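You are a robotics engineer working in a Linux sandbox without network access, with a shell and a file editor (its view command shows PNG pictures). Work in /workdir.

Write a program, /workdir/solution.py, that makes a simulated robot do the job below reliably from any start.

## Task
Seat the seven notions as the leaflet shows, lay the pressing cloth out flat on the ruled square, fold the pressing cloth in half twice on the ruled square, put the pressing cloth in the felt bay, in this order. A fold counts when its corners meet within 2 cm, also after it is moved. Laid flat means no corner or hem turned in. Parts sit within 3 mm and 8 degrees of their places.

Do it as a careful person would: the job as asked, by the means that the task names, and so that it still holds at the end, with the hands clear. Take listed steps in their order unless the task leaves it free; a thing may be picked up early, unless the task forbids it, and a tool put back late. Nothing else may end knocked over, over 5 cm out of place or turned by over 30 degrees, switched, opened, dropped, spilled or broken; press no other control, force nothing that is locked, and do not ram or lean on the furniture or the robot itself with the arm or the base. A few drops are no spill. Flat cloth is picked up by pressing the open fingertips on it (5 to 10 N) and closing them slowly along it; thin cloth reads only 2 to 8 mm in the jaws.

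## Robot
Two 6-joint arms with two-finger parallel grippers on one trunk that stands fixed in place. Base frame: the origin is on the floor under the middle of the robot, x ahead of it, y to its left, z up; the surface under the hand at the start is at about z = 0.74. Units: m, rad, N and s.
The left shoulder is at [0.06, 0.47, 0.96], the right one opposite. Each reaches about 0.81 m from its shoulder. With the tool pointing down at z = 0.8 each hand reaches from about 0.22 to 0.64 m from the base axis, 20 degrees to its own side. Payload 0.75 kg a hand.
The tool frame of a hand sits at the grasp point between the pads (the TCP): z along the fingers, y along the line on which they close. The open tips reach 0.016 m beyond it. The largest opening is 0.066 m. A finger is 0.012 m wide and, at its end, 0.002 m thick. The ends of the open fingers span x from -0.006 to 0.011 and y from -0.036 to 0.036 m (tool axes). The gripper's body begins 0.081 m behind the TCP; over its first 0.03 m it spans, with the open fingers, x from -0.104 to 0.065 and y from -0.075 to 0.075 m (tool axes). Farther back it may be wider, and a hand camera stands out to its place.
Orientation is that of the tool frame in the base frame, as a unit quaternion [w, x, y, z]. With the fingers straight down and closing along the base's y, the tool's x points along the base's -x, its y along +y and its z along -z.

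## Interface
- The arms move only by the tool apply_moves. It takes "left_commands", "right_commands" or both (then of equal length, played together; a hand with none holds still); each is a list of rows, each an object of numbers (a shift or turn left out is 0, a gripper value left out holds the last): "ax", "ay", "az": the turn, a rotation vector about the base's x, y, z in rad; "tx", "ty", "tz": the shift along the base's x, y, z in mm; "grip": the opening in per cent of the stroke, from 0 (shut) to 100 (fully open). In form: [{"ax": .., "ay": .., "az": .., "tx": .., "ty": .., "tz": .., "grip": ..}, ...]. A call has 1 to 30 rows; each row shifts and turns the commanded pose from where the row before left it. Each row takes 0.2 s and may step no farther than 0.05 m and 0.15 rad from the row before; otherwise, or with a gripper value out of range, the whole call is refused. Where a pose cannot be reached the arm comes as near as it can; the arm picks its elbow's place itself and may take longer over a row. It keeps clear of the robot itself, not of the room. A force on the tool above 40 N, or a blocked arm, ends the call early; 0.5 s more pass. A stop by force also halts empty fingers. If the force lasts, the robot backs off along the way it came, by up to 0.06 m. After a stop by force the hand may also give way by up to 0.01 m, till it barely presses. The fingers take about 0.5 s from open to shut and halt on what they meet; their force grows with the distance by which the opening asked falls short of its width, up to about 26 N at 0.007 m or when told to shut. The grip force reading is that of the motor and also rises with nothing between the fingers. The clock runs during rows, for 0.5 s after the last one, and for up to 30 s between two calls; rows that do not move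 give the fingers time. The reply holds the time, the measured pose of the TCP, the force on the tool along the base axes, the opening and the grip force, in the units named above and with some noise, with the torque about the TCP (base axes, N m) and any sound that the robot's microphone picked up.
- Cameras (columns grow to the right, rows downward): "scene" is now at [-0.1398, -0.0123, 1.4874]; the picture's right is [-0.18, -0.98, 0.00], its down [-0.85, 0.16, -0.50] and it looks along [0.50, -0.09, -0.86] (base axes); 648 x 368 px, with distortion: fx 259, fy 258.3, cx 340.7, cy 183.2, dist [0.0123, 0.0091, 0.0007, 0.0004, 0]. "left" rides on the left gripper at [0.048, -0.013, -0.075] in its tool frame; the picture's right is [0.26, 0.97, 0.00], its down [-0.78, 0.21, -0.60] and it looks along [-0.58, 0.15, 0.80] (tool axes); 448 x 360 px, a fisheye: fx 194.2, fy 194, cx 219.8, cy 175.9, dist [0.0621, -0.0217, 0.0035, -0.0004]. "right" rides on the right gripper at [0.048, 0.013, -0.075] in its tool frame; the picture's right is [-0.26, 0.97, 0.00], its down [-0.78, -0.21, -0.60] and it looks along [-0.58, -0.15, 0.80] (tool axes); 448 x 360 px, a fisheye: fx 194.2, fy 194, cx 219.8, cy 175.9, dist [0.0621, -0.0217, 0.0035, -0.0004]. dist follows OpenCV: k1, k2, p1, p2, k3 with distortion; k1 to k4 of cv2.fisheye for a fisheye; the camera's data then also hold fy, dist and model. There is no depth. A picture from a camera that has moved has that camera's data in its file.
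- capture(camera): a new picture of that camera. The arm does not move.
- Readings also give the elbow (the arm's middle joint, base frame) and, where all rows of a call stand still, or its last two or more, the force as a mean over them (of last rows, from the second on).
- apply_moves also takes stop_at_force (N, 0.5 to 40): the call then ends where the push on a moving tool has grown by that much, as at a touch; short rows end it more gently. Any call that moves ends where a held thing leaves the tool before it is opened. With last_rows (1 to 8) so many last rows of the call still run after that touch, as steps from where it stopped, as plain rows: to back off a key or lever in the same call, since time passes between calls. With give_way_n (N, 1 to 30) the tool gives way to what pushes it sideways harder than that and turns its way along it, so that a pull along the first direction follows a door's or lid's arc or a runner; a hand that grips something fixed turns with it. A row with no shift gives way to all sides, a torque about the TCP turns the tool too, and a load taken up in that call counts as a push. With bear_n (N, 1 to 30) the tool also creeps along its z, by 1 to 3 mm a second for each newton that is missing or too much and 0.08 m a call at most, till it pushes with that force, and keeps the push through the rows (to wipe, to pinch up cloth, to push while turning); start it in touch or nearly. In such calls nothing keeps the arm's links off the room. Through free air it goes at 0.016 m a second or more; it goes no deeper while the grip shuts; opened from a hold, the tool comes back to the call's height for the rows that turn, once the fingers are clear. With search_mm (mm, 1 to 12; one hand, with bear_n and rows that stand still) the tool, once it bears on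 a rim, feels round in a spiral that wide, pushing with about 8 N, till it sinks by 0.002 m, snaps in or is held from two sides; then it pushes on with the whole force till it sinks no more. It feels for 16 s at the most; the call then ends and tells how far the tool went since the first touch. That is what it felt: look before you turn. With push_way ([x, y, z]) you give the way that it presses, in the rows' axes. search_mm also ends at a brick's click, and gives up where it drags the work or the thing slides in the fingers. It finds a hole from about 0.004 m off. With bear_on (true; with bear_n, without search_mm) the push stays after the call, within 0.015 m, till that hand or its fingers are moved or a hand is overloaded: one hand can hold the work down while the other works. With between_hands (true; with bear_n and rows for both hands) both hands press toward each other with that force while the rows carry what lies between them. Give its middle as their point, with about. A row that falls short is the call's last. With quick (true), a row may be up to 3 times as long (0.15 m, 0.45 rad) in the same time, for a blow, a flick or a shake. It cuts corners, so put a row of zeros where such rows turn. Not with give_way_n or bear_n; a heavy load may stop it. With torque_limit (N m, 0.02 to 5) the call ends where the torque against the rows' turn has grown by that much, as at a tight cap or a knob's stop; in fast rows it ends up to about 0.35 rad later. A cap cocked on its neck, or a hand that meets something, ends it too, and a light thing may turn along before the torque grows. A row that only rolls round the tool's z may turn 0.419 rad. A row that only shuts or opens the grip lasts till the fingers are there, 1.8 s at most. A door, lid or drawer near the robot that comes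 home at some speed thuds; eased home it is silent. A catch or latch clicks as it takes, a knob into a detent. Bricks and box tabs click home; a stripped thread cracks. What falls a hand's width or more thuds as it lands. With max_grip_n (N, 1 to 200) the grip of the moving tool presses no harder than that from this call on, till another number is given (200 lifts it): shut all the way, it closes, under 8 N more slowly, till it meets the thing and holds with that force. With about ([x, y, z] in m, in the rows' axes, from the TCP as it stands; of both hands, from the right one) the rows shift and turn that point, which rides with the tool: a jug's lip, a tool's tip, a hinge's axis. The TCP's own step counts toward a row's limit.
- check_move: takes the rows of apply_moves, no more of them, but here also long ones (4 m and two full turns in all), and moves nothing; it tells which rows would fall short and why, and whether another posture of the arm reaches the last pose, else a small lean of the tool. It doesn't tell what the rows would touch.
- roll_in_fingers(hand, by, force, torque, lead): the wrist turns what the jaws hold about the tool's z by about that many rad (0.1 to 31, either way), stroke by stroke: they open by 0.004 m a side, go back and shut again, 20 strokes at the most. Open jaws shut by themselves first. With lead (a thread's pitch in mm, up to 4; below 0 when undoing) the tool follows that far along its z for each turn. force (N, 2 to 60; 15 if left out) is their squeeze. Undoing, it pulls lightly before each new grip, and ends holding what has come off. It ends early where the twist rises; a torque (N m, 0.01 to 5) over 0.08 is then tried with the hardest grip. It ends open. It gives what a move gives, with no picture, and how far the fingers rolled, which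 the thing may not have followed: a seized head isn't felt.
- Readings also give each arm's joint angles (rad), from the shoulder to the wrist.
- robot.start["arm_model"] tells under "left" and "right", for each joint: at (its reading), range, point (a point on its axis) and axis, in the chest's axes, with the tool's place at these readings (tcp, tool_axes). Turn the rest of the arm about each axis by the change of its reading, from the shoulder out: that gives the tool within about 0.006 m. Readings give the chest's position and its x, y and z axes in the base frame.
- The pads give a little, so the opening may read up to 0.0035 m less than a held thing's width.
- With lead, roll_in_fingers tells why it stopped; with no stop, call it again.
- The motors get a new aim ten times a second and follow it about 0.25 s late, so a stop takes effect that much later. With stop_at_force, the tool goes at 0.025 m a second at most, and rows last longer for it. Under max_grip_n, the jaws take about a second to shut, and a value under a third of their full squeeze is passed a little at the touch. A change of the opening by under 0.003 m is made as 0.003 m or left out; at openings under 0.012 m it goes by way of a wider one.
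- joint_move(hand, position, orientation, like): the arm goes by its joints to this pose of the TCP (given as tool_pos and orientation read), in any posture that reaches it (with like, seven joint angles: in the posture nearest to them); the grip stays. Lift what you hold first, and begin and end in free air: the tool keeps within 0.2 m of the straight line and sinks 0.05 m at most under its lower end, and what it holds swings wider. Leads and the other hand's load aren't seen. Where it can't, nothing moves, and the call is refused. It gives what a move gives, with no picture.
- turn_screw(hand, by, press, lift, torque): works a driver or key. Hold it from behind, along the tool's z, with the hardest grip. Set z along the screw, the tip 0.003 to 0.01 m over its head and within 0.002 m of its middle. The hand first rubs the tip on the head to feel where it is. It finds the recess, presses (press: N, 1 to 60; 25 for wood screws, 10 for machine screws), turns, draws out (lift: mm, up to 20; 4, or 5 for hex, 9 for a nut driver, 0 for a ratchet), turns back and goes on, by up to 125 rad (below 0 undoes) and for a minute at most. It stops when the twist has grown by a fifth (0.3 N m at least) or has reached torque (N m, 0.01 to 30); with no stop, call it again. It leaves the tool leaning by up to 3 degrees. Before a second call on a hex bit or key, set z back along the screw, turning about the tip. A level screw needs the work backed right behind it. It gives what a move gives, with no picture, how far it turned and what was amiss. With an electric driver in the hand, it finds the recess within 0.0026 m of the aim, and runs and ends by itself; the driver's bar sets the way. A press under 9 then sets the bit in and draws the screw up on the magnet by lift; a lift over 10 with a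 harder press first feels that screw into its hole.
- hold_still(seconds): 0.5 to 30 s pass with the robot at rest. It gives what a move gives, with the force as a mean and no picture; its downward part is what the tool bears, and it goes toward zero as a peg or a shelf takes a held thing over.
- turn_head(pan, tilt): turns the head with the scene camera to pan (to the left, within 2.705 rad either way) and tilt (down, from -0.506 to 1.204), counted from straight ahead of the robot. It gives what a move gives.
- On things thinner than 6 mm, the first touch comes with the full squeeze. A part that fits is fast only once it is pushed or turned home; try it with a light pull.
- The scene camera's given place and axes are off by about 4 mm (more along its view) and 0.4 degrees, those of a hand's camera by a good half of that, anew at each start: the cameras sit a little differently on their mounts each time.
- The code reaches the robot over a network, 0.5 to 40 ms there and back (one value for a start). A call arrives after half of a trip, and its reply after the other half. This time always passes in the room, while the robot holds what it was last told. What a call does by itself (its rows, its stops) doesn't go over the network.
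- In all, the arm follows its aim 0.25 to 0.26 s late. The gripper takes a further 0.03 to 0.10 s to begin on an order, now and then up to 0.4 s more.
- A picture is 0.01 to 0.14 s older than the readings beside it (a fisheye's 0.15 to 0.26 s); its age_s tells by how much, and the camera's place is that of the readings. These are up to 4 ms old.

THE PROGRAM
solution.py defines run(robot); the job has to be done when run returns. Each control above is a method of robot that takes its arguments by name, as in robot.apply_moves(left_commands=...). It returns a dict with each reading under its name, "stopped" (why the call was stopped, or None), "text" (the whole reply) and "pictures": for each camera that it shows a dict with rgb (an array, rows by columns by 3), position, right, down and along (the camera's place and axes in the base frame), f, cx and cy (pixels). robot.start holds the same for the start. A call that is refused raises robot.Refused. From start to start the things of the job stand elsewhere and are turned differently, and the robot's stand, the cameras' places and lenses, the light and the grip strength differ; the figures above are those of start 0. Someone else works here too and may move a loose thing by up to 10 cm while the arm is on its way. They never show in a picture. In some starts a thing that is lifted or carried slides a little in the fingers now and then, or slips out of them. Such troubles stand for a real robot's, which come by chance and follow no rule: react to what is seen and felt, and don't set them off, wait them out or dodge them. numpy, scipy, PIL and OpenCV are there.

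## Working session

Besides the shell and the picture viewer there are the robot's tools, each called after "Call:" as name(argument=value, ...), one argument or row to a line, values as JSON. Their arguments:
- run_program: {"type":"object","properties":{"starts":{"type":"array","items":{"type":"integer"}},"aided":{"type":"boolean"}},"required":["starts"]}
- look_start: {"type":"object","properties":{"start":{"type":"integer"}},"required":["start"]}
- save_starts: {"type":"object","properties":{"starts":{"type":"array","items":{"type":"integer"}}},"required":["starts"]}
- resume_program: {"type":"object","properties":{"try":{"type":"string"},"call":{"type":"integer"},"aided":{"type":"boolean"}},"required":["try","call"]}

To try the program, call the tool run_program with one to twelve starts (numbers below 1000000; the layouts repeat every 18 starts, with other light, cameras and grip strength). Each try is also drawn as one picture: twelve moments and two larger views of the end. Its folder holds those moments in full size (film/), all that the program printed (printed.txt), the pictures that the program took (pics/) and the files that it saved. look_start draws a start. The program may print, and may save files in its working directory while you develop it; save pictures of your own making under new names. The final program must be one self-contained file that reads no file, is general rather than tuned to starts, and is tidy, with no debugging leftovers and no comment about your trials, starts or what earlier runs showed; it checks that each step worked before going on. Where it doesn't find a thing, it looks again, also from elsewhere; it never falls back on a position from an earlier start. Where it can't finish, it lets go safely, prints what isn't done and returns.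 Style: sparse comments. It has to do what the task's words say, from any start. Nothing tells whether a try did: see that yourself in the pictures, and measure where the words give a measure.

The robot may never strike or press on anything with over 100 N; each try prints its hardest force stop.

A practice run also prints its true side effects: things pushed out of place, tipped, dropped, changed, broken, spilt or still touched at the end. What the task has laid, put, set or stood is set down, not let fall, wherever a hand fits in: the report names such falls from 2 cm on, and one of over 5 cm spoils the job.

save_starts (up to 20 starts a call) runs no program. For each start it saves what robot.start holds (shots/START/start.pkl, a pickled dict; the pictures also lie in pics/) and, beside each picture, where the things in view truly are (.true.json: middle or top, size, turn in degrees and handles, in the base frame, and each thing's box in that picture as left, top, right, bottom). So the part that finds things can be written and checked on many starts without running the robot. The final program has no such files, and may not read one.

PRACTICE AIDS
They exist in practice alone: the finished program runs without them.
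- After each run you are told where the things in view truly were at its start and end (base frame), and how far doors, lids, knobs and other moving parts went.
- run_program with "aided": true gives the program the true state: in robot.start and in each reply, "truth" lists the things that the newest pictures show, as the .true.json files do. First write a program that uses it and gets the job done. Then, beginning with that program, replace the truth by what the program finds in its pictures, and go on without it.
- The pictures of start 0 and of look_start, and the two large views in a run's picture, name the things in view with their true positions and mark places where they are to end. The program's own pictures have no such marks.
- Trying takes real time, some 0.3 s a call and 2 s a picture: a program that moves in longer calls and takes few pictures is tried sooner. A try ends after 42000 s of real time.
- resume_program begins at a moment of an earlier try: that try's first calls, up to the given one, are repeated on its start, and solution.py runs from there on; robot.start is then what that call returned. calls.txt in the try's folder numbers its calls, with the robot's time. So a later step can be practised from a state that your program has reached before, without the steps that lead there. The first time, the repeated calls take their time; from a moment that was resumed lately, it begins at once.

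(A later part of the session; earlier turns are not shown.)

Call:
resume_program(
  try="113_start0",
  call=117,
  aided=true,
)

```text
start 0: the program ran to its end; ended at 255 s after 33 calls; force stops 0; side effects: none; picture: runs/116_start0/film.png
truly, at the start (base frame, m): blue cotton reel middle [0.363, 0.155, 0.764], turned 179.0 degrees; red cotton reel middle [0.37, 0.352, 0.764], turned -89.0 degrees; black cotton reel middle [0.392, 0.268, 0.764], turned 78.0 degrees; tailors thimble middle [0.297, 0.219, 0.755], turned 163.0 degrees; round tape measure middle [0.281, 0.357, 0.755], turned 74.0 degrees; little pincushion middle [0.293, 0.271, 0.763], turned -150.0 degrees; chalk pen middle [0.311, 0.174, 0.776], turned 47.0 degrees; pressing cloth middle [0.52, 0.341, 0.756], its own corners [[0.473, 0.446, 0.741], [0.46, 0.3, 0.74], [0.578, 0.287, 0.741], [0.589, 0.436, 0.741]], 30% lying open; ruled square top [0.4, -0.08, 0.74], turned -90.0 degrees; felt bay top [0.475, -0.415, 0.748], turned -90.0 degrees; pink notions tray middle [0.323, 0.255, 0.746], turned -89.0 degrees; patched orange t-shirt middle [0.756, 0.321, 0.778], its own corners (two of the hem, then the upper outer ends) [[0.786, 0.298, 0.745], [0.728, 0.309, 0.745], [0.661, 0.288, 0.745], [0.806, 0.364, 0.745]], the middle of its top edge [0.721, 0.325, 0.804], 17% lying open; mending basket middle [0.745, 0.315, 0.767], turned -90.0 degrees
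truly, at the end (base frame, m): blue cotton reel middle [0.363, 0.155, 0.764], turned 179.0 degrees; red cotton reel middle [0.37, 0.352, 0.764], turned -89.0 degrees; black cotton reel middle [0.392, 0.268, 0.764], turned 78.0 degrees; tailors thimble middle [0.297, 0.219, 0.755], turned 163.0 degrees; round tape measure middle [0.281, 0.357, 0.755], turned 74.0 degrees; little pincushion middle [0.293, 0.271, 0.763], turned -150.0 degrees; chalk pen middle [0.311, 0.174, 0.776], turned 47.0 degrees; pressing cloth middle [0.43, -0.088, 0.742], its own corners [[0.583, 0.064, 0.749], [0.304, 0.045, 0.74], [0.285, -0.236, 0.741], [0.577, -0.231, 0.741]], 98% lying open; ruled square top [0.4, -0.08, 0.74], turned -90.0 degrees; felt bay top [0.475, -0.415, 0.748], turned -90.0 degrees; pink notions tray middle [0.323, 0.255, 0.746], turned -89.0 degrees; wooden fitting tray middle [0.41, -0.415, 0.758], turned -90.0 degrees; leaflet middle [0.691, -0.06, 0.873], turned -84.0 degrees; folded blue t-shirt middle [0.705, -0.47, 0.771], turned -89.0 degrees
[-108, 140, 0] 0.005965196187409833
18 shut [[183, 144, 9], [-97, 123, 0], [-115, -156, 1], [177, -151, 1]] top z 10 [1.4, 0.0]
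[-95, 125, 2]
22 over [[183, 144, 9], [-43, 64, 16], [-115, -156, 1], [177, -151, 1]] top z 26 [1.4, 0.0]
30 dressed [[183, 144, 9], [-96, 125, 0], [-115, -156, 1], [177, -151, 1]] top z 10 [30.4, 0.0]
[-104, 138, 0] 0.006367683879698784
== call 33 t 255.2 dressed
```

```bash
cd /workdir; python3 hz.py 116 held;  python3 -c "
import cv2;a=cv2.imread('view/a.png');cv2.imwrite('view/a.png',cv2.resize(a,None,fx=0.7,fy=0.7,interpolation=cv2.INTER_AREA))"
```

```text
(no output)
```

View /workdir/view/a.png

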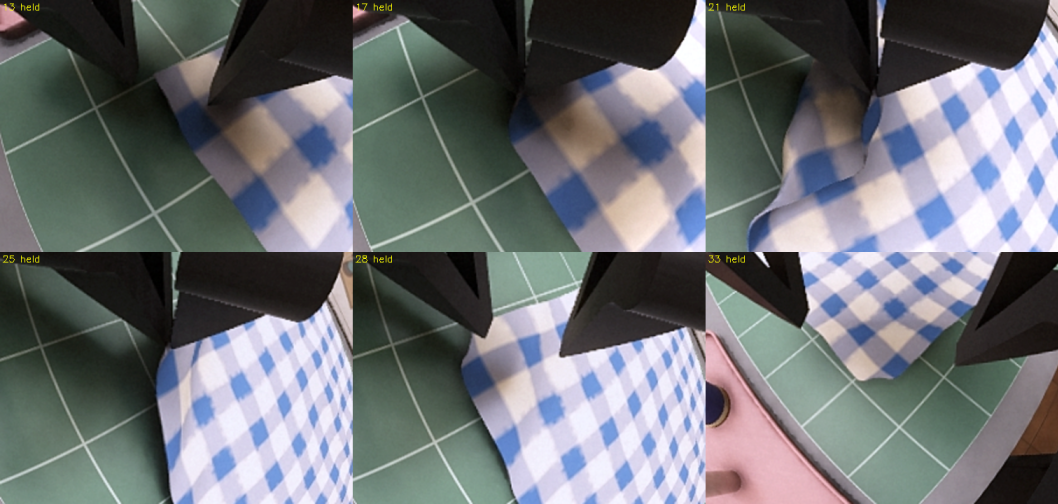

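```bash
cd /workdir; sed -n 1,10p src/f_notions.py; sed -n '/^def clear_look/,/^def floor_plan/p' src/f_notions.py; grep -n "BAY\b\|BAY_SIZE =" src/e_tray_sight.py; cat runs/088*/log.txt | tail -20; cat runs/106*/log.txt; cat runs/109*/log.txt
```

```text
OVERHEAD = 0.835
PITCHES = (0, -0.15, 0.15, -0.3, 0.3, -0.45, 0.45, -0.6)
# Places and yaws from the middle of the ruled square.
LOOKOUTS = {"left": [(-0.07, 0.32, 0.2, -0.2), (-0.07, 0.44, 0.2, -0.2), (0.02, 0.27, 0.2, -0.3), (-0.12, 0.44, 0.16, -1.5),
                     (-0.12, 0.32, 0.16, -1.3), (-0.08, 0.17, 0.2, -0.6), (0.04, 0.24, 0.16, -0.3), (-0.12, 0.26, 0.16, 0.9),
                     (0.0, 0.46, 0.17, 0.0)],
            "right": [(-0.08, -0.3, 0.19, 0.0), (-0.1, -0.25, 0.2, -0.5), (-0.08, -0.38, 0.2, 0.5), (-0.02, -0.3, 0.24, 0.0),
                      (-0.12, -0.2, 0.17, 1.4), (-0.08, -0.1, 0.2, 0.3), (-0.08, 0.03, 0.2, 0.6), (0.03, -0.08, 0.2, 0.4)]}


def clear_look(rig, arm):
    view = look_on_mat(rig, arm)
    view.clear = in_clear(view)
    return view


def rise_to(arm, z):
    return arm.pose.shifted(UP * max(0, z - tip_of(arm)[2]))


def lookouts(rig, arm, near=None):
    """Takes the hand to its lookouts one by one, those first that are near a given place."""
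    rig.make_way(arm)
    poses = [arm.over(rig.mat([x, y, z]), yaw) for x, y, z, yaw in LOOKOUTS[arm.name]]
    for pose in poses if near is None else sorted(poses, key=lambda pose: length((pose.p - near)[:2])):
        rig.go(arm, [rise_to(arm, OVERHEAD), pose], within=0.02)
        yield


def floor_plan(rig):
75:BAY = np.array([0.065, 0.0, 0.0])
76:BAY_SIZE = np.array([0.216, 0.236])
94:        bay = (np.abs((local - BAY)[..., :2]) - BAY_SIZE / 2).max(-1)
2 start [[147, 139, 6], [-144, 151, 1], [-154, -140, 1], [142, -152, 1]] 0.97 0.747 [0.066, 0.0]
   fold 1 [[0, 129], [-5, -130]] [(-91, 16), (88, 5)]
15 shut [[136, 147, 4], [-126, 149, 2], [-135, -148, 1], [128, -153, 1]] 0.9 0.758 [0.0014, 0.0017]
18 hanging [[194, 144, 33], [141, 135, 35], [157, -151, 19], [157, -151, 25]] 0.15 0.913 [0.0014, 0.0017]
26 laid [[12, 150, 6], [4, 147, 1], [0, -149, 1], [4, -149, 1]] 0.52 0.754 [0.0299, 0.0303]
gaps {'01': (9, 10), '23': (4, 4)}
== call 26 t 441.4 fold 1
== call 36 t 466.7 turned
39 strip [[170, 6, 6], [167, 16, 1], [-128, 7, 1], [-127, 3, 1]] 0.51 0.754 [0.0, 0.0]
   fold 2 [[17, 141], [20, 24]] [(-88, 26), (91, 26)]
52 shut [[139, 11, 4], [151, 33, 1], [-107, 16, 1], [-101, 12, 1]] 0.42 0.766 [0.0024, 0.0031]
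55 hanging [[184, -2, 35], [161, 19, 22], [155, 19, 10], [155, 19, 22]] 0.1 0.908 [0.0024, 0.0031]
63 laid [[-8, -13, 4], [1, 10, 1], [6, 17, 1], [-16, 7, 1]] 0.27 0.772 [0.0303, 0.0299]
gaps {'01': (25, 25), '02': (33, 33), '03': (22, 22), '12': (9, 9), '13': (17, 17), '23': (24, 24)}
== call 63 t 510.8 fold 2
67 held folded [6, 17, 1] 0.27
5 strip [[172, 6, 6], [170, 16, 1], [-107, 11, 11], [-112, 6, 13]] top z 18 [37.7, 37.7]
[([-130, 157, 1], [-119, 147, 1]), ([-110, 13, 1], [-105, 7, 1]), ([184, 10, 1], [173, 5, 1]), ([156, 155, 1], [169, 150, 1])]
   [call 20 stop] stopped in row 5 (right hand): the force on the tool passed its limit at 44 N (the readings are from after the stop); the commanded pose is now the measured one []
21 in [[172, 6, 6], [170, 16, 1], [-107, 11, 11], [-112, 6, 13]] top z 18 [40.5, 40.5]
[[-95, 144, 18], [-97, 14, 18]]
28 clamped [[172, 6, 6], [170, 16, 1], [-113, 20, 11], [-114, 7, 21]] top z 21 [2.0, 2.0]
30 up [[172, 6, 6], [170, 16, 1], [-112, 19, 31], [-113, 5, 39]] top z 39 [2.0, 1.7]
gaps {'01': (10, 11), '23': (14, 16)}
[[-104, 143, 27], [-105, 24, 29]]
== call 34 t 527.6 clamped
36 top [[172, 6, 6], [169, 16, 1], [61, 20, 100], [60, 5, 105]] top z 112 [2.0, 1.7]
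   [call 39 stop] None ['left hand out of reach, approached as far as the arm can: row 13 (row 13: joint 2 at its end (1 is at the shoulder); short by 0.006 m and 0.052 rad)']
40 down [[172, 7, 7], [169, 16, 1], [154, 25, 51], [152, 11, 59]] top z 64 [2.0, 1.7]
gaps {'01': (9, 11), '02': (25, 51), '03': (20, 56), '12': (17, 53), '13': (18, 61), '23': (14, 16)}
== call 44 t 540.3 down
47 out [[173, 7, 4], [169, 15, 1], [159, 5, 6], [174, 3, 6]] top z 20 [10.2, 10.5]
gaps {'01': (9, 9), '02': (14, 14), '03': (4, 5), '12': (14, 15), '13': (13, 14), '23': (15, 15)}
== call 47 t 546.5 out
4 stack [[173, 7, 4], [169, 15, 1], [159, 5, 6], [174, 3, 6]] top z 20 [10.2, 10.5]
[([27, 157, 1], [32, 152, 1]), ([33, 5, 1], [35, 4, 1]), ([201, -2, 1], [201, -2, 1]), ([202, 157, 1], [202, 157, 1])]
gaps {'01': (9, 9), '02': (14, 14), '03': (4, 5), '12': (14, 15), '13': (13, 14), '23': (15, 15)}
clear 0.02535546273663293
18 shut [[170, 68, 9], [164, 65, 5], [160, 68, 23], [160, 56, 19]] top z 28 [10.2, 4.8]
22 up [[145, 81, 186], [140, 77, 182], [136, 80, 202], [136, 68, 198]] top z 207 [10.2, 4.8]
gaps {'01': (6, 8), '02': (9, 18), '03': (16, 20), '12': (5, 21), '13': (10, 19), '23': (12, 13)}
== call 24 t 582.6 up
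27 over [[142, -254, 169], [137, -257, 165], [135, -256, 186], [135, -268, 181]] top z 200 [10.2, 4.8]
31 down [[142, -404, 16], [138, -406, 11], [136, -403, 31], [136, -415, 26]] top z 44 [10.2, 4.8]
39 laid [[145, -414, 11], [142, -413, 9], [135, -420, 12], [145, -421, 9]] top z 33 [10.2, 44.5]
gaps {'01': (3, 4), '02': (12, 12), '03': (7, 7), '12': (10, 10), '13': (9, 9), '23': (10, 10)}
== call 39 t 606.6 stowed
```

```bash
cd /workdir; python3 - <<'P'
s=open('src/d_cloth_sight.py').read()
s=s.replace("def __init__(self, view, mat, cell=0.0015):","def __init__(self, view, mat, cell=0.0015, height=0.001):").replace("cell, TABLE + 0.001)","cell, TABLE + height)")
s=s.replace('''    def corners(self, near=None''','''    def hem_near(self, p, inward, within=0.02):
        """The point of the outline that lies inward or outward of p."""
        u, v = ((self.rim - p) @ np.c_[np.cross(UP, inward), inward]).T
        near = (np.abs(u) < within) & (np.abs(v) < 0.03)
        return at_height(p + inward * np.median(v[near]), TABLE) if near.sum() > 10 else None

    def band_edge(self, p, inward):
        """The nearest point along the hem at which a blue band begins or ends, as one does in its middle."""
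        along = np.cross(UP, inward)
        u, v = lattice(np.arange(-CHECK, CHECK, 0.001), np.arange(0.002, 0.002 + CHECK, 0.002)).T
        _, blue, seen, _ = sample(self.layers, self.plan.index(p + np.outer(u, along) + np.outer(v, inward))).T
        waves = np.array([np.ones_like(u)] + [f(2 * np.pi * t / CHECK) for t in (u, v) for f in (np.cos, np.sin)])
        _, a, b, _, _ = np.linalg.lstsq((waves * seen).T, blue * seen, rcond=None)[0]
        shifts = wrap(np.arctan2(b, a) * CHECK / (2 * np.pi) + np.array([-0.5, 0.5]) * BAND, CHECK)
        return p + along * min(shifts, key=abs) * (np.hypot(a, b) > 0.04)

    def corners(self, near=None''')
open('src/d_cloth_sight.py','w').write(s)

s=open('src/g_cloth.py').read()
s=s[:s.index("def uncurl(")]+'''def sides_of(corners):
    """The lengths of the near, right, far and left side."""
    return np.array([length(a.p - b.p) for a, b in zip(corners, corners[1:] + corners[:1])])


def smooth(rig):
    """The corners of the spread cloth once none is turned in; None if brushing does not get it flat."""
    swept = np.zeros(4)
    while True:
        cloth = survey(rig)
        corners = cloth.sheet()
        if corners is None or cloth.area < 0.8 * CLOTH ** 2:
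            return None
        for i in np.argsort([-corner.short for corner in corners]):
            arm, corner = rig.left if i in (0, 3) else rig.right, corners[i]
            if corner.short > 0.008:
                rig.make_way(arm)
                corner = close_look(rig, arm, corner)
            if corner.short > (0.007, 0.011, 0.013)[int(swept[i])]:
                break
        else:
            return corners if cloth.area > 0.93 * CLOTH ** 2 else None
        if swept[i] == 2:
            return None
        swept[i] += 1
        sweep_out(rig, arm, corner, (corners[3 - i].p + corners[i ^ 1].p * 2 + corners[i ^ 2].p * 3) / 6)


def hang_and_lay(rig):
    cloth = bring_onto_mat(rig, [-0.025, -0.02], 0.025)
    for _ in range(3):
        pair = choose_pair(rig, cloth.corners())
        if pair is None:
            return False
        a, b, shift = pair
        if not length(shift):
            break
        shift_cloth(rig, rig.mat.local(cloth.plan.points[cloth.mask])[:, :2], shift[:2] * 1.3)
        cloth = survey(rig)
    way = 1 if np.cross(b.p - a.p, a.inward + b.inward)[2] < 0 else -1
    if not (take_two_corners(rig, a, b) and lay_out(rig, way)):
        rig.let_go(rig.arms, 0.03)
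        return False
    spread_pinches(rig, way)
    return True
'''
open('src/g_cloth.py','w').write(s)
P
cat > src/h_fold.py <<'P'
def apart(poses, width=0.0):
    a, b = poses.values()
    return min(clearance(a, width, hand_solids(b)), clearance(b, width, hand_solids(a)))


def lengthwise(corners):
    return unit(corners[2].p + corners[3].p - corners[0].p - corners[1].p)


class Crease:
    """Pinches up both ends of the middle line, lets the halves hang together and lays them down trailing."""

    WIDTH = 0.042
    DROP = 0.138

    def __init__(self, rig, left, right):
        self.rig = rig
        self.along = unit(at_height(right - left, 0))
        self.ahead = np.cross(UP, self.along)
        self.ends = {rig.left: at_height(left, TABLE), rig.right: at_height(right, TABLE)}
        self.finish = (rig.mat([max(0.285 - rig.mat.p[0], -0.125), 0, 0]) - (left + right) / 2) @ self.ahead
        self.start = (rig.mat([0.155, 0, 0]) - (left + right) / 2) @ self.ahead
        for least in np.arange(0.1, 0.7, 0.03):
            self.poses = {arm: self.astride(arm, least) for arm in rig.arms}
            if apart(self.poses, OPENING) > 0.02:
                break

    def astride(self, arm, least):
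        inward = arm.side * self.along
        poses = [touching(self.ends[arm] + 0.016 * inward, bearing(inward), lean) for lean in np.arange(least, 0.72, 0.03)]
        return next((pose for pose in poses if arm.reaches(pose, REACH)), poses[-1])

    def at(self, x, z, back=0.0):
        poses = {}
        for arm, pose in self.poses.items():
            tip = pose([0, 0, TIP]) + self.ahead * x + UP * z - arm.side * self.along * 0.002
            yaw, lean = yaw_and_lean(pose.R)
            for more in np.arange(0, 0.5, 0.02):
                R = tool_axes(yaw, lean + (more * heading(arm.outward(tip)) + back * self.ahead)[:2])
                poses[arm] = Pose(tip - R @ [0, 0, TIP], R)
                if arm.reaches(poses[arm]):
                    break
        return poses

    def carry(self, *stations):
        poses = [self.at(*station) for station in stations]
        return self.rig.move({arm: [station[arm] for station in poses] for arm in self.poses}, 0.012)

    def take(self):
        gather(self.rig, self.poses, self.WIDTH, 8.0)
        return self.carry((0, 0.03)) and all(map(holds_cloth, self.poses))

    def lay(self):
        rig, drop = self.rig, self.DROP
        if not self.carry((0, drop + 0.02), (self.start, drop + 0.025, 0.38)):
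            return False
        rig.pause(1.0)
        path = [(0.0, drop + 0.007), (0.4, drop - 0.011), (0.55, drop - 0.027), (0.71, 0.6 * drop), (0.86, 0.33 * drop),
                (0.96, 0.018), (1.0, 0.012)]
        done = self.carry(*[(self.start + (self.finish - self.start) * t, z, np.interp(t, [0.5, 1], [0.38, 0.2])) for t, z in path])
        rig.let_go(rig.arms, 0.03, 5)
        rig.move({arm: [arm.pose.shifted(UP * z - self.ahead * 0.012) for z in (0.04, 0.1)] for arm in rig.arms}, 0.015)
        return done


def first_fold(rig, corners):
    crease = Crease(rig, (corners[0].p + corners[3].p) / 2, (corners[1].p + corners[2].p) / 2)
    hover(rig, crease.poses)
    ends = []
    for arm, guess in crease.ends.items():
        cloth, inward = ClothMap(look_on_mat(rig, arm), rig.mat, 0.001), arm.side * crease.along
        hem = cloth.hem_near(guess, inward)
        if hem is None:
            return False
        ends.append(cloth.band_edge(hem, inward))
    crease = Crease(rig, *ends)
    return crease.take() and crease.lay()


def turn_strip(rig, corners):
    """Turns the once folded cloth a quarter turn under two fingertips, so that its fold lies on the left."""
    goal = rig.mat([max(0.415 - rig.mat.p[0], -0.015), 0.04 + rig.cloth_y, 0])
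    centre = at_height(np.mean([corner.p for corner in corners], 0), TABLE)
    angle = wrap(bearing(rig.mat.R[:, 0]) - bearing(corners[0].p + corners[3].p - corners[1].p - corners[2].p))
    paths = {}
    for arm, corner, middle in zip(rig.arms, corners, (0.6, 0.2)):
        spot = at_height(corner.p + np.array([0.04, 0.035]) @ corner.hems[::-arm.side], TABLE)
        paths[arm] = [fingertip(arm, centre + (goal - centre) * min(1, 1.6 * t)
                                + turn(UP * angle * t) @ (spot - centre) * (1 + 0.02 * min(1, 4 * t)),
                                arm.outward(spot) + angle * (t - middle)) for t in np.linspace(0, 1, 28)]
    return draw_along(rig, paths)


def pinch_edge(rig, spots, bite, opening, shut, lean, load):
    """Closes on hems from outside while the finger on the cloth stays put, which keeps the layers together.

    spots gives each hand its point on the hem, the direction into the cloth and its yaw.
    """
    def at(arm, width):
        p, inward, yaw = spots[arm]
        return touching(at_height(p, TABLE) + inward * (bite + 0.004 * (1 - width / opening) - width / 2), yaw, lean)

    poses = {arm: at(arm, opening) for arm in spots}
    hover(rig, poses)
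    for arm in spots:
        look_on_mat(rig, arm)
    widths = np.linspace(opening, shut, int((opening - shut) / 0.004) + 1)[1:]
    return press(rig, poses, dict.fromkeys(spots, opening), load) and rig.play(
        {arm: [at(arm, width) for width in widths] for arm in spots}, dict.fromkeys(spots, widths), load)


def look_down(rig, p, ahead, height=0.001):
    """The cloth round p as the right camera shows it from above."""
    rig.make_way(rig.right)
    hover(rig, {rig.right: fingertip(rig.right, at_height(p, TABLE + 0.01), bearing(ahead))})
    return ClothMap(look_on_mat(rig, rig.right), rig.mat, 0.001, height)


def end_of_strip(rig, left, right, inward, height=0.001):
    """The points of a strip's end at its left and right side."""
    ahead = inward * np.sign(inward @ rig.mat.R[:, 0])
    cloth, points = look_down(rig, (left + right) / 2, ahead, height), []
    for p, across in ((left, np.cross(ahead, UP)), (right, np.cross(UP, ahead))):
        side = cloth.hem_near(p + 0.03 * inward, across, 0.012)
        hem = None if side is None else cloth.hem_near(side - 0.025 * inward + 0.016 * across, inward, 0.01)
        if hem is None:
            return None
        points.append(hem - 0.016 * across)
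    return dict(zip(rig.arms, points))


class Page:
    """Takes the near end of the strip from both sides, with a finger under it, and turns it onto the far end."""

    WIDTH = 0.04
    FROM_END = 0.008
    DEPTH = 0.016

    def __init__(self, rig, ahead):
        self.rig, self.ahead = rig, ahead
        self.inward = {arm: arm.side * np.cross(ahead, UP) for arm in rig.arms}

    def leaning(self, arm, tip, lean, width=0.0, page=0.0, swing=0.0):
        """The pose with the lower fingertip at tip, rolled over by the angle page and swung ahead."""
        R = turn(UP * arm.side * swing) @ tool_axes(bearing(self.ahead) + arm.side * page, lean * self.inward[arm][:2])
        return Pose(tip + R[:, 1] * np.sign(R[2, 1]) * width / 2 - R @ [0, 0, TIP], R)

    def raise_end(self, near):
        """Arches the end, which then stays clear of the mat."""
        rig = self.rig
        spots = {arm: (near[arm] + 0.014 * way, self.ahead, bearing(way)) for arm, way in self.inward.items()}
        done = pinch_edge(rig, spots, 0.057, OPENING, 0.018, 0.55, 7.0)
        rig.move({arm: arm.pose.shifted(UP * 0.004) for arm in rig.arms}, 0.004)
        rig.let_go(rig.arms, 0.038, 2)
        lift(rig, *rig.arms)
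        return done

    def take(self, near):
        rig = self.rig

        def at(depth, z, width=self.WIDTH, lean=0.9):
            return {arm: self.leaning(arm, near[arm] + self.FROM_END * self.ahead + depth * way + UP * z, lean, width)
                    for arm, way in self.inward.items()}

        hover(rig, at(-0.02, 0), self.WIDTH)
        for arm in rig.arms:
            look_on_mat(rig, arm)
        rig.move(at(-0.016, 0.009), 0.02)
        rig.settle(at(-0.01, 0.0045), 0.001)
        for depth in (0.003, self.DEPTH):
            rig.move(at(depth, 0.0045), 0.004)
        rig.settle(at(self.DEPTH, 0.005), 0.003)
        widths = np.linspace(self.WIDTH, 0, 9)[1:]
        poses = [at(self.DEPTH, 0.005 + (self.WIDTH - width) * 0.15, width) for width in widths]
        rig.play({arm: [pose[arm] for pose in poses] for arm in rig.arms}, dict.fromkeys(rig.arms, widths))
        rig.grip(dict.fromkeys(rig.arms, 0.0))
        self.holds = {arm: at_height(tip_of(arm), TABLE) - near[arm] for arm in rig.arms}
        return rig.move(at(self.DEPTH, 0.03, 0.0, 1.0), 0.008) and all(map(holds_cloth, rig.arms))

    def turn_onto(self, far):
        rig, paths = self.rig, {}
        for arm, hold in self.holds.items():
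            start = at_height(tip_of(arm), TABLE)
            end = far[arm] + hold - self.ahead * (2 * hold @ self.ahead + 0.003)
            swing = next((swing for swing in np.arange(0, 0.8, 0.05)
                          if arm.reaches(self.leaning(arm, end + UP * 0.014, 0.95, 0, np.pi, swing), REACH)), 0.8)
            pages = np.linspace(0, np.pi, 50)[1:]
            paths[arm] = [self.leaning(arm, start + (end - start) * t + UP * (0.03 - 0.016 * t + 0.08 * np.sin(page)),
                                       1.0 - 0.05 * t + 0.2 * np.sin(page), 0, page, swing * t ** 2)
                          for page, t in zip(pages, (1 - np.cos(pages)) / 2)]
        done = rig.play(paths) and all(map(holds_cloth, rig.arms))
        rig.settle({arm: path[-1] for arm, path in paths.items()}, 0.002, 2)
        rig.let_go(rig.arms, 0.01, 2)
        rig.move({arm: [arm.pose.shifted(shift) for shift in (0.03 * back, 0.04 * back + UP * 0.08)]
                  for arm in rig.arms for back in [-unit(at_height(arm.pose.R[:, 2], 0))]}, 0.008)
        rig.play({arm: [arm.true(arm.q * [1, 1, 1, 1, 1, 1 - t]) for t in np.linspace(0, 0.8, 18)] for arm in rig.arms})
        return done


def second_fold(rig, corners):
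    ahead = lengthwise(corners)
    page = Page(rig, ahead)
    near = end_of_strip(rig, corners[0].p, corners[1].p, ahead)
    if near is None or not page.raise_end(near):
        return False
    far = end_of_strip(rig, *(p + CLOTH * ahead for p in near.values()), -ahead)
    near = end_of_strip(rig, *(p + 0.018 * ahead for p in near.values()), ahead, 0.011)
    return far is not None and near is not None and page.take(near) and page.turn_onto(far)


def stow(rig, corners):
    """Takes the folded cloth by its loose side and lays it trailing into the felt bay."""
    arm, ahead = rig.right, unit(corners[0].hems[1] + corners[1].hems[0])
    inward = np.cross(UP, ahead)
    cloth = look_down(rig, corners[1].p + 0.09 * ahead, ahead)
    hem = cloth.hem_near(corners[1].p + 0.095 * ahead, inward)
    if hem is None:
        return False
    pinch_edge(rig, {arm: (hem, inward, bearing(ahead))}, 0.061, OPENING, 0.0, 0.25, 8.0)
    rig.grip({arm: 0.0})
    if not 0.0038 < arm.width < 0.012:
        return False
    start = arm.pose
    rig.move({arm: [start.shifted(UP * 0.03), start.shifted(UP * 0.19 + 0.02 * inward - 0.03 * ahead)]}, 0.012)

    def at(y, z):
        R = tool_axes(bearing(rig.tray.R[:, 0]), [0.1, 0])
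        return Pose(rig.tray(BAY + [0.022, y, z]) - R @ [0, 0, TIP], R)

    rig.move({arm: [at(0.095, 0.2), at(0.095, 0.15)]}, 0.018)
    rig.pause(1.0)
    done = rig.move({arm: [at(0.095 - 0.135 * t, z) for t, z in ((0.3, 0.118), (0.5, 0.098), (0.7, 0.065), (0.88, 0.03), (1, 0.008))]}, 0.01)
    rig.let_go([arm], 0.045, 5)
    lift(rig, arm, by=0.08)
    return done
P
cat > e66.py <<'P'
def tell(rig,tag):
    cloth=survey(rig); C=cloth.sheet(); brief(tag); gaps(rig); print('   open',SPY.truth['pressing cloth']['lies_open'],'area',round(cloth.area/0.09,3),C and [(mm(c.p)[:2],round(1e3*c.short)) for c in C]); mark(rig,tag)
    T=own(rig); g=sorted(int(1e3*length(a-b)) for a,b in itertools.combinations(T,2) if length(a-b)<0.1); BRIEF2.append(f"{SPY.n} {tag} {SPY.truth['pressing cloth']['lies_open']} {g}"); return C
BRIEF2=[]
def say(name,f=lambda r:r):
    o=globals()[name]
    def g(*a,**k):
        r=o(*a,**k); print(SPY.n,name,None if r is None else f(r)); return r
    globals()[name]=g
say('end_of_strip',lambda r:[mm(p)[:2] for p in r.values()]); say('close_look',lambda c:(mm(c.p)[:2],round(1e3*c.short))); say('sweep_out'); say('pinch_edge')
def after(cls,name,pics=False):
    f=getattr(cls,name)
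    def g(*a,**k):
        r=f(*a,**k); brief(name); print('      tips',[mm(tip_of(x)) for x in RIG.arms],r)
        if pics: [keep('held',RIG.look(x)) for x in RIG.arms]
        return r
    setattr(cls,name,g)
after(Crease,'take'); after(Page,'raise_end'); after(Page,'take',True)
def body(robot):
    try: chain(robot)
    finally:
        if Q.get('brief'): BRIEF.append(' | '.join(BRIEF2))
def chain(robot):
    rig,L,R=begin(robot) if 'STATE' not in globals() else resume(robot)
    S=Q.get('first',0); E=Q.get('last',9)
    if S<=0: print(hang_and_lay(rig)); tell(rig,'laid')
    if S<=1<=E: print(smooth(rig) is not None)
    if S<=2<=E: C=tell(rig,'flat'); print(first_fold(rig,C))
    if S<=3<=E: C=tell(rig,'fold1'); print(turn_strip(rig,C))
    if S<=4<=E: C=tell(rig,'turned'); print(second_fold(rig,C))
    if S<=5<=E:
        C=tell(rig,'fold2'); find_tray(rig,[]); print(stow(rig,C))
    tell(rig,'end')
P
./p.sh e66.py 113 'Q=dict(first=2)'
```

```text
(no output)
```

Call:
resume_program(
  try="113_start0",
  call=117,
  aided=true,
)

```text
start 0: the program ran to its end; ended at 400 s after 95 calls; force stops 0; side effects: none; picture: runs/117_start0/film.png
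truly, at the start (base frame, m): blue cotton reel middle [0.363, 0.155, 0.764], turned 179.0 degrees; red cotton reel middle [0.37, 0.352, 0.764], turned -89.0 degrees; black cotton reel middle [0.392, 0.268, 0.764], turned 78.0 degrees; tailors thimble middle [0.297, 0.219, 0.755], turned 163.0 degrees; round tape measure middle [0.281, 0.357, 0.755], turned 74.0 degrees; little pincushion middle [0.293, 0.271, 0.763], turned -150.0 degrees; chalk pen middle [0.311, 0.174, 0.776], turned 47.0 degrees; pressing cloth middle [0.52, 0.341, 0.756], its own corners [[0.473, 0.446, 0.741], [0.46, 0.3, 0.74], [0.578, 0.287, 0.741], [0.589, 0.436, 0.741]], 30% lying open; ruled square top [0.4, -0.08, 0.74], turned -90.0 degrees; felt bay top [0.475, -0.415, 0.748], turned -90.0 degrees; pink notions tray middle [0.323, 0.255, 0.746], turned -89.0 degrees; patched orange t-shirt middle [0.756, 0.321, 0.778], its own corners (two of the hem, then the upper outer ends) [[0.786, 0.298, 0.745], [0.728, 0.309, 0.745], [0.661, 0.288, 0.745], [0.806, 0.364, 0.745]], the middle of its top edge [0.721, 0.325, 0.804], 17% lying open; mending basket middle [0.745, 0.315, 0.767], turned -90.0 degrees
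truly, at the end (base frame, m): blue cotton reel middle [0.363, 0.155, 0.764], turned 179.0 degrees; red cotton reel middle [0.37, 0.352, 0.764], turned -89.0 degrees; black cotton reel middle [0.392, 0.268, 0.764], turned 78.0 degrees; tailors thimble middle [0.297, 0.219, 0.755], turned 163.0 degrees; round tape measure middle [0.281, 0.357, 0.755], turned 74.0 degrees; little pincushion middle [0.293, 0.271, 0.763], turned -150.0 degrees; chalk pen middle [0.311, 0.174, 0.776], turned 47.0 degrees; pressing cloth middle [0.497, -0.41, 0.762], its own corners [[0.523, -0.409, 0.749], [0.536, -0.379, 0.749], [0.448, -0.507, 0.753], [0.448, -0.502, 0.749]], 27% lying open; ruled square top [0.4, -0.08, 0.74], turned -90.0 degrees; felt bay top [0.475, -0.415, 0.748], turned -90.0 degrees; wooden fitting tray middle [0.41, -0.415, 0.758], turned -90.0 degrees; pink notions tray middle [0.323, 0.255, 0.746], turned -89.0 degrees; folded blue t-shirt middle [0.705, -0.47, 0.771], turned -89.0 degrees
5 flat [[184, 142, 11], [-109, 137, 15], [-114, -155, 1], [177, -152, 1]] top z 15 [65.8, 0.0]
gaps {}
   open 0.99 area 0.981 [([-111, 143], 9), ([-113, -152], 0), ([188, -162], 0), ([186, 145], 0)]
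== call 5 t 222.8 flat
19 take [[165, 143, 4], [-87, 130, 15], [-85, -164, 1], [162, -155, 1]] top z 40 [2.0, 2.6]
      tips [[36, 123, 27], [34, -148, 26]] True
True
29 fold1 [[21, 143, 9], [19, 132, 1], [12, -166, 1], [21, -155, 1]] top z 14 [29.6, 29.9]
gaps {'01': (11, 14), '23': (14, 14)}
   open 0.51 area 0.513 [([-132, 130], 4), ([-124, -163], 4), ([15, -165], 4), ([25, 146], 2)]
== call 29 t 276.7 fold1
True
41 turned [[179, -28, 9], [169, -26, 1], [-129, -27, 1], [-119, -36, 1]] top z 14 [0.0, 0.0]
gaps {'01': (10, 13), '23': (13, 13)}
   open 0.51 area 0.519 [([-134, 114], 9), ([-129, -30], 2), ([181, -32], 0), ([177, 123], 0)]
== call 41 t 301.9 turned
44 end_of_strip [[-135, 113], [-129, -33]]
53 pinch_edge True
57 raise_end [[179, -27, 10], [169, -25, 1], [-102, -27, 1], [-104, -32, 2]] top z 17 [38.0, 38.3]
      tips [[-82, 98, 53], [-75, -16, 57]] True
61 end_of_strip None
64 end_of_strip None
False
68 fold2 [[179, -27, 10], [169, -25, 1], [-102, -27, 1], [-104, -32, 2]] top z 17 [38.0, 66.1]
gaps {'01': (10, 14), '23': (5, 5)}
   open 0.48 area 0.48 [([-108, 120], 13), ([-106, -28], 1), ([181, -34], 0), ([177, 124], 0)]
== call 68 t 350.2 fold2
84 pinch_edge True
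True
95 end [[123, -329, 9], [136, -299, 9], [48, -427, 13], [48, -422, 9]] top z 55 [38.0, 45.2]
gaps {'01': (33, 33), '03': (119, 119), '23': (5, 6)}
   open 0.27 area 0.0 None
== call 95 t 399.4 end
```

```bash
cd /workdir; cat > cm.py <<'P'
from dev import *
# cm.py RUN calls [height] : top views with rim
V=[v for v in views(sys.argv[1]) if v.call in eval(sys.argv[2])]
ims=[]
for v in V:
    c=ClothMap(v,v.mat,0.001,float(sys.argv[3]) if len(sys.argv)>3 else 0.001)
    im=np.clip(c.plan.draw(v),0,255).astype(np.uint8); im[c.mask&~ndimage.binary_erosion(c.mask)]=(255,255,0)
    i=c.plan.index(c.rim).round().astype(int); im[i[:,1],i[:,0]]=(255,0,0)
    C=np.array(v.truth['pressing cloth']['own_corners'])+v.mat.p-v.truth['ruled square']['top']
    dots(im,c.plan.index(C),1,(255,0,255),2)
    ims.append(label(im[::-1,::-1],f'{v.call} {v.tag} {getattr(v,"sure","")}'))
show('a',montage(ims,3,1.0))
P
python3 cm.py 117 '[44,61,64]'
```

```text
(no output)
```

View /workdir/view/a.png

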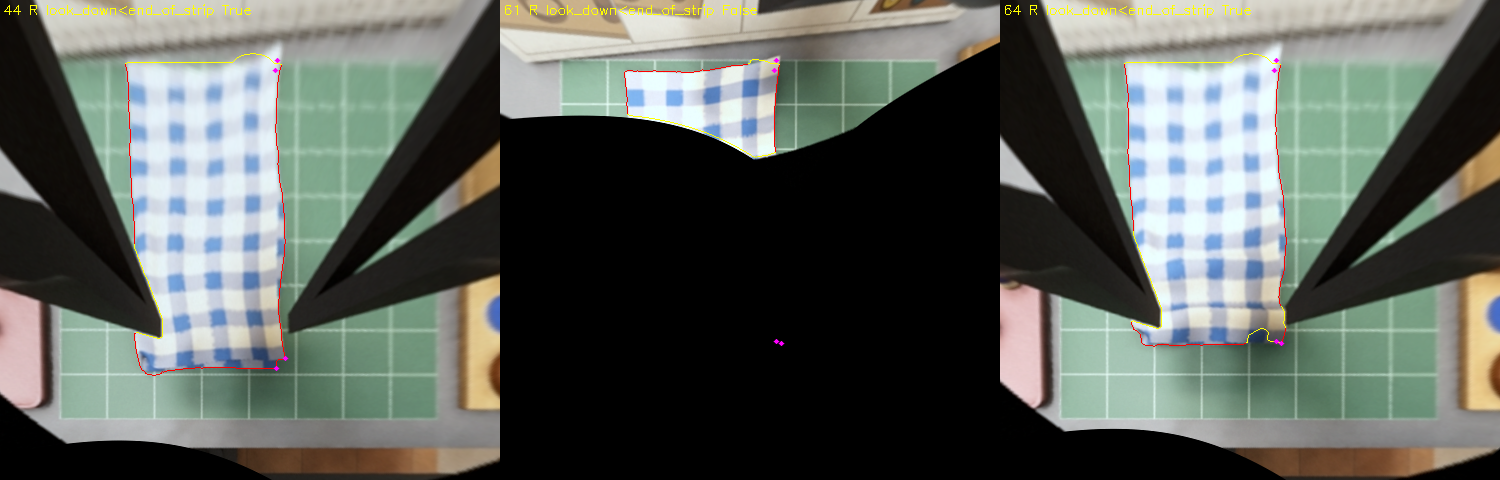

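```bash
cd /workdir; python3 - <<'P'
s=open('src/d_cloth_sight.py').read()
s=s.replace("self.seen = cv2.erode((level > 0.42 * bright).astype(np.uint8), disc(2)) > 0","self.seen = cv2.erode((level > np.where(blue > 0.35, 0.22, 0.42) * bright).astype(np.uint8), disc(2)) > 0")
open('src/d_cloth_sight.py','w').write(s)
s=open('src/h_fold.py').read()
s=s.replace("hover(rig, {rig.right: fingertip(rig.right, at_height(p, TABLE + 0.01), bearing(ahead))})",
"spot = at_height(p, TABLE + 0.06) - ahead * np.clip(p[0] - 0.46, 0, 0.06)\n    hover(rig, {rig.right: fingertip(rig.right, spot, bearing(ahead))})")
s=s.replace("max(0.415 - rig.mat.p[0], -0.015)","max(0.4 - rig.mat.p[0], -0.015)").replace("FROM_END = 0.008","FROM_END = 0.012").replace("OPENING, 0.018, 0.55","OPENING, self.ARCH, 0.55").replace("    DEPTH = 0.016\n","    DEPTH = 0.016\n    ARCH = 0.024\n")
s=s.replace("rig.let_go(rig.arms, 0.038, 2)","rig.let_go(rig.arms, self.ARCH + 0.02, 2)")
open('src/h_fold.py','w').write(s)
s=open('e66.py').read()
s=s.replace("def chain(robot):\n","def chain(robot):\n    exec(Q.get('do',''),globals())\n")
s=s.replace("after(Crease,'take');","""_grip=Rig.grip
def grip(s,*a,**k):
    if sys._getframe(1).f_code.co_name=='take' and Q.get('pics'): [keep('held shut',s.look(x)) for x in s.arms]
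    return _grip(s,*a,**k)
Rig.grip=grip
_settle=Rig.settle
def settle(s,*a,**k):
    r=_settle(s,*a,**k)
    if sys._getframe(1).f_code.co_name in('take','turn_onto'):
        print('   ',SPY.n,'settled',r,[mm(x.pose([0,0,TIP])-x.pose.R[:,1]*np.sign(x.pose.R[2,1])*x.width/2) for x in s.arms])
        if Q.get('pics'): [keep('held in',s.look(x)) for x in s.arms]; brief('in')
    return r
Rig.settle=settle
after(Crease,'take');""").replace("after(Page,'take',True)","after(Page,'take')")
open('e66.py','w').write(s)
P
./p.sh e66.py 117 'Q=dict(first=3,last=4,pics=1)'
```

```text
(no output)
```

Call:
resume_program(
  try="117_start0",
  call=146,
  aided=true,
)

```text
start 0: the program ran to its end; ended at 402 s after 89 calls; force stops 0; side effects: none; picture: runs/118_start0/film.png
truly, at the start (base frame, m): blue cotton reel middle [0.363, 0.155, 0.764], turned 179.0 degrees; red cotton reel middle [0.37, 0.352, 0.764], turned -89.0 degrees; black cotton reel middle [0.392, 0.268, 0.764], turned 78.0 degrees; tailors thimble middle [0.297, 0.219, 0.755], turned 163.0 degrees; round tape measure middle [0.281, 0.357, 0.755], turned 74.0 degrees; little pincushion middle [0.293, 0.271, 0.763], turned -150.0 degrees; chalk pen middle [0.311, 0.174, 0.776], turned 47.0 degrees; pressing cloth middle [0.52, 0.341, 0.756], its own corners [[0.473, 0.446, 0.741], [0.46, 0.3, 0.74], [0.578, 0.287, 0.741], [0.589, 0.436, 0.741]], 30% lying open; ruled square top [0.4, -0.08, 0.74], turned -90.0 degrees; felt bay top [0.475, -0.415, 0.748], turned -90.0 degrees; pink notions tray middle [0.323, 0.255, 0.746], turned -89.0 degrees; patched orange t-shirt middle [0.756, 0.321, 0.778], its own corners (two of the hem, then the upper outer ends) [[0.786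, 0.298, 0.745], [0.728, 0.309, 0.745], [0.661, 0.288, 0.745], [0.806, 0.364, 0.745]], the middle of its top edge [0.721, 0.325, 0.804], 17% lying open; mending basket middle [0.745, 0.315, 0.767], turned -90.0 degrees
truly, at the end (base frame, m): blue cotton reel middle [0.363, 0.155, 0.764], turned 179.0 degrees; red cotton reel middle [0.37, 0.352, 0.764], turned -89.0 degrees; black cotton reel middle [0.392, 0.268, 0.764], turned 78.0 degrees; tailors thimble middle [0.297, 0.219, 0.755], turned 163.0 degrees; round tape measure middle [0.281, 0.357, 0.755], turned 74.0 degrees; little pincushion middle [0.293, 0.271, 0.763], turned -150.0 degrees; chalk pen middle [0.311, 0.172, 0.776], turned 60.0 degrees; pressing cloth middle [0.486, -0.023, 0.744], its own corners [[0.575, -0.086, 0.745], [0.565, -0.086, 0.741], [0.545, -0.082, 0.755], [0.566, -0.08, 0.748]], 27% lying open; ruled square top [0.4, -0.08, 0.74], turned -90.0 degrees; felt bay top [0.475, -0.415, 0.748], turned -90.0 degrees; wooden fitting tray middle [0.41, -0.415, 0.758], turned -90.0 degrees; pink notions tray middle [0.323, 0.255, 0.746], turned -89.0 degrees; folded blue t-shirt middle [0.705, -0.47, 0.771], turned -89.0 degrees
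4 fold1 [[21, 143, 9], [19, 132, 1], [12, -166, 1], [21, -155, 1]] top z 14 [29.6, 29.9]
gaps {'01': (11, 14), '23': (14, 14)}
   open 0.51 area 0.512 [([-132, 131], 3), ([-124, -164], 4), ([15, -165], 3), ([24, 145], 1)]
== call 4 t 277.9 fold1
True
17 turned [[161, -32, 9], [151, -31, 1], [-148, -25, 1], [-138, -33, 1]] top z 15 [0.0, 0.0]
gaps {'01': (10, 13), '23': (13, 13)}
   open 0.52 area 0.513 [([-148, 118], 11), ([-149, -26], 3), ([159, -29], -6), ([150, 118], 0)]
== call 17 t 303.9 turned
20 end_of_strip [[-148, 117], [-148, -30]]
30 pinch_edge True
34 raise_end [[162, -32, 10], [152, -30, 1], [-132, -23, 1], [-132, -28, 2]] top z 16 [44.1, 44.1]
      tips [[-97, 102, 54], [-100, -13, 57]] True
38 end_of_strip [[154, 118], [162, -31]]
41 end_of_strip [[-132, 119], [-135, -26]]
    51 settled False [[-120, 129, 4], [-123, -36, 3]]
56 in [[162, -32, 10], [152, -30, 1], [-132, -23, 1], [-132, -28, 2]] top z 16 [40.3, 40.0]
    60 settled True [[-121, 102, 2], [-122, -9, 4]]
65 in [[162, -32, 10], [152, -30, 1], [-130, 0, 2], [-131, -4, 10]] top z 27 [40.3, 40.0]
73 take [[162, -32, 10], [152, -30, 1], [-135, -3, 1], [-126, -23, 39]] top z 39 [2.0, 1.4]
      tips [[-123, 101, 30], [-125, -8, 30]] True
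    77 settled False [[138, 97, 11], [145, -10, 12]]
82 in [[161, -32, 8], [151, -31, 1], [127, -23, 21], [142, -23, 24]] top z 24 [2.0, 1.4]
True
89 end [[175, -6, 5], [165, -6, 1], [145, -2, 15], [166, 0, 8]] top z 18 [10.4, 9.9]
gaps {'01': (10, 11), '02': (30, 32), '03': (11, 11), '12': (20, 25), '13': (6, 9), '23': (21, 22)}
   open 0.27 area 0.272 [([0, 124], 10), ([22, -29], 4), ([179, -5], 3), ([146, 145], 2)]
== call 89 t 402.1 end
```

```bash
cd /workdir; ./v2.sh 118 -5: held
```

```text
(no output)
```

View /workdir/view/a.png

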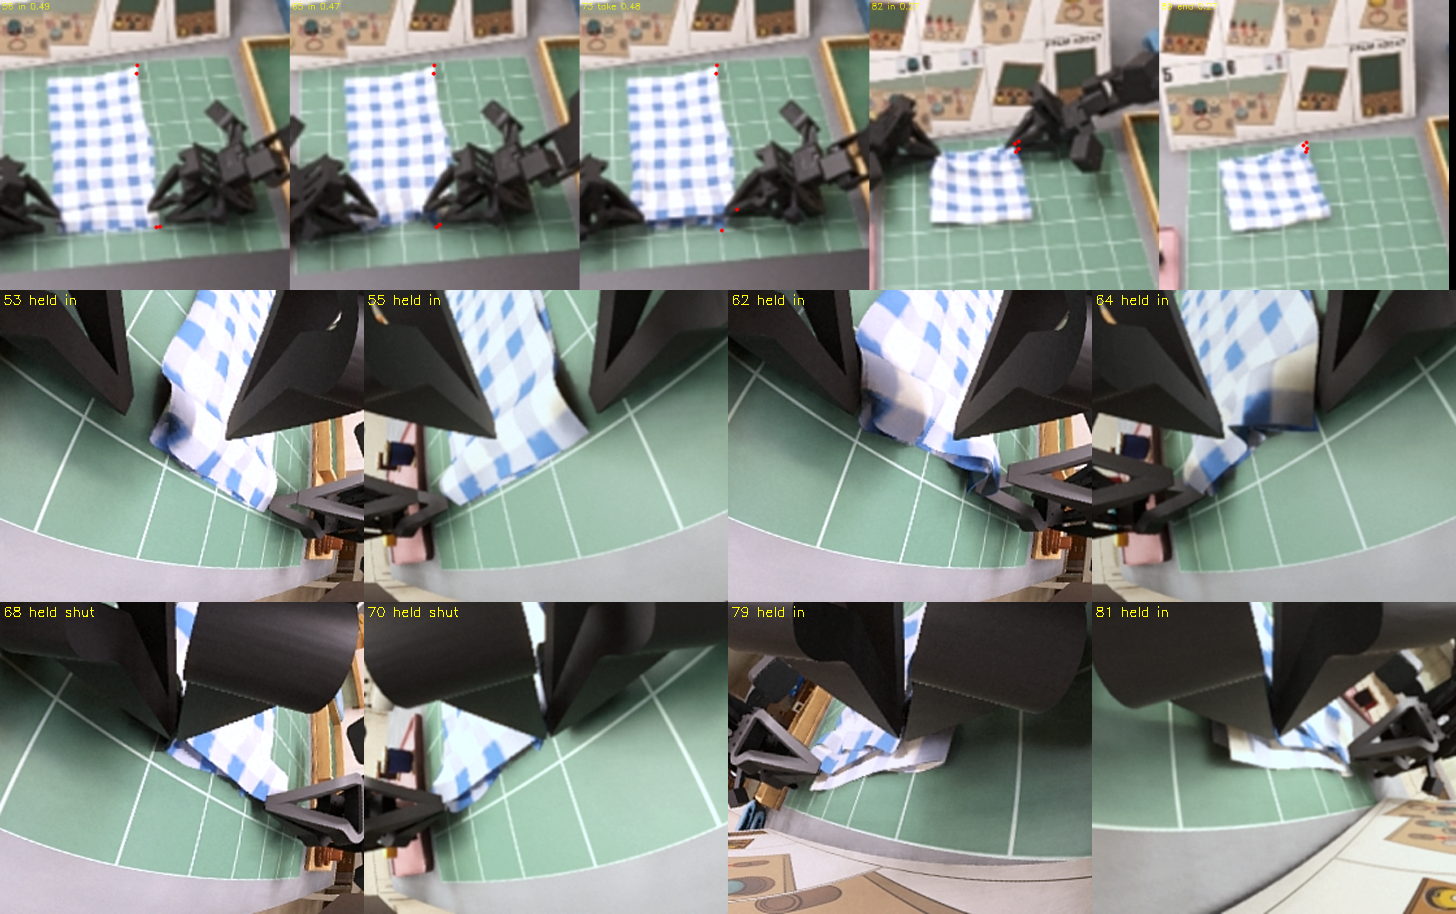

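```bash
cd /workdir; python3 - <<'P'
s=open('src/h_fold.py').read()
s=s.replace("FROM_END = 0.012","FROM_END = 0.021")
old=s[s.index("    def turn_onto(self, far):"):s.index("def second_fold")]
new='''    def turn_onto(self, far):
        rig, paths, releases = self.rig, {}, {}
        widths = np.linspace(0, 0.016, 4)[1:]
        for arm, hold in self.holds.items():
            start = at_height(tip_of(arm), TABLE)
            end = far[arm] + hold - self.ahead * (2 * hold @ self.ahead) + UP * (0.018 if arm is rig.left else 0.013)
            swing = next((swing for swing in np.arange(0, 0.8, 0.05)
                          if arm.reaches(self.leaning(arm, end, 0.95, 0, np.pi, swing), REACH)), 0.8)
            pages = np.linspace(0, np.pi, 50)[1:]
            paths[arm] = [self.leaning(arm, start + (end - start) * t + UP * (0.03 * (1 - t) + 0.08 * np.sin(page)),
                                       1.0 - 0.05 * t + 0.2 * np.sin(page), 0, page, swing * t ** 2)
                          for page, t in zip(pages, (1 - np.cos(pages)) / 2)]
            releases[arm] = [self.leaning(arm, end, 0.95, width, np.pi, swing) for width in widths]
        done = rig.play(paths) and all(map(holds_cloth, rig.arms))
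        rig.settle({arm: path[-1] for arm, path in paths.items()}, 0.002, 2)
        rig.play(releases, dict.fromkeys(rig.arms, widths))
        rig.let_go(rig.arms, widths[-1], 1)
        rig.move({arm: [path[-1].shifted(shift) for shift in (0.03 * back + UP * 0.003, 0.04 * back + UP * 0.08)]
                  for arm, path in releases.items() for back in [-unit(at_height(arm.pose.R[:, 2], 0))]}, 0.008)
        rig.play({arm: [arm.true(arm.q * [1, 1, 1, 1, 1, 1 - t]) for t in np.linspace(0, 0.8, 18)] for arm in rig.arms})
        return done


'''
open('src/h_fold.py','w').write(s.replace(old,new))
P
./p.sh e66.py 118 'Q=dict(first=4,last=4,pics=1)'
```

```text
(no output)
```

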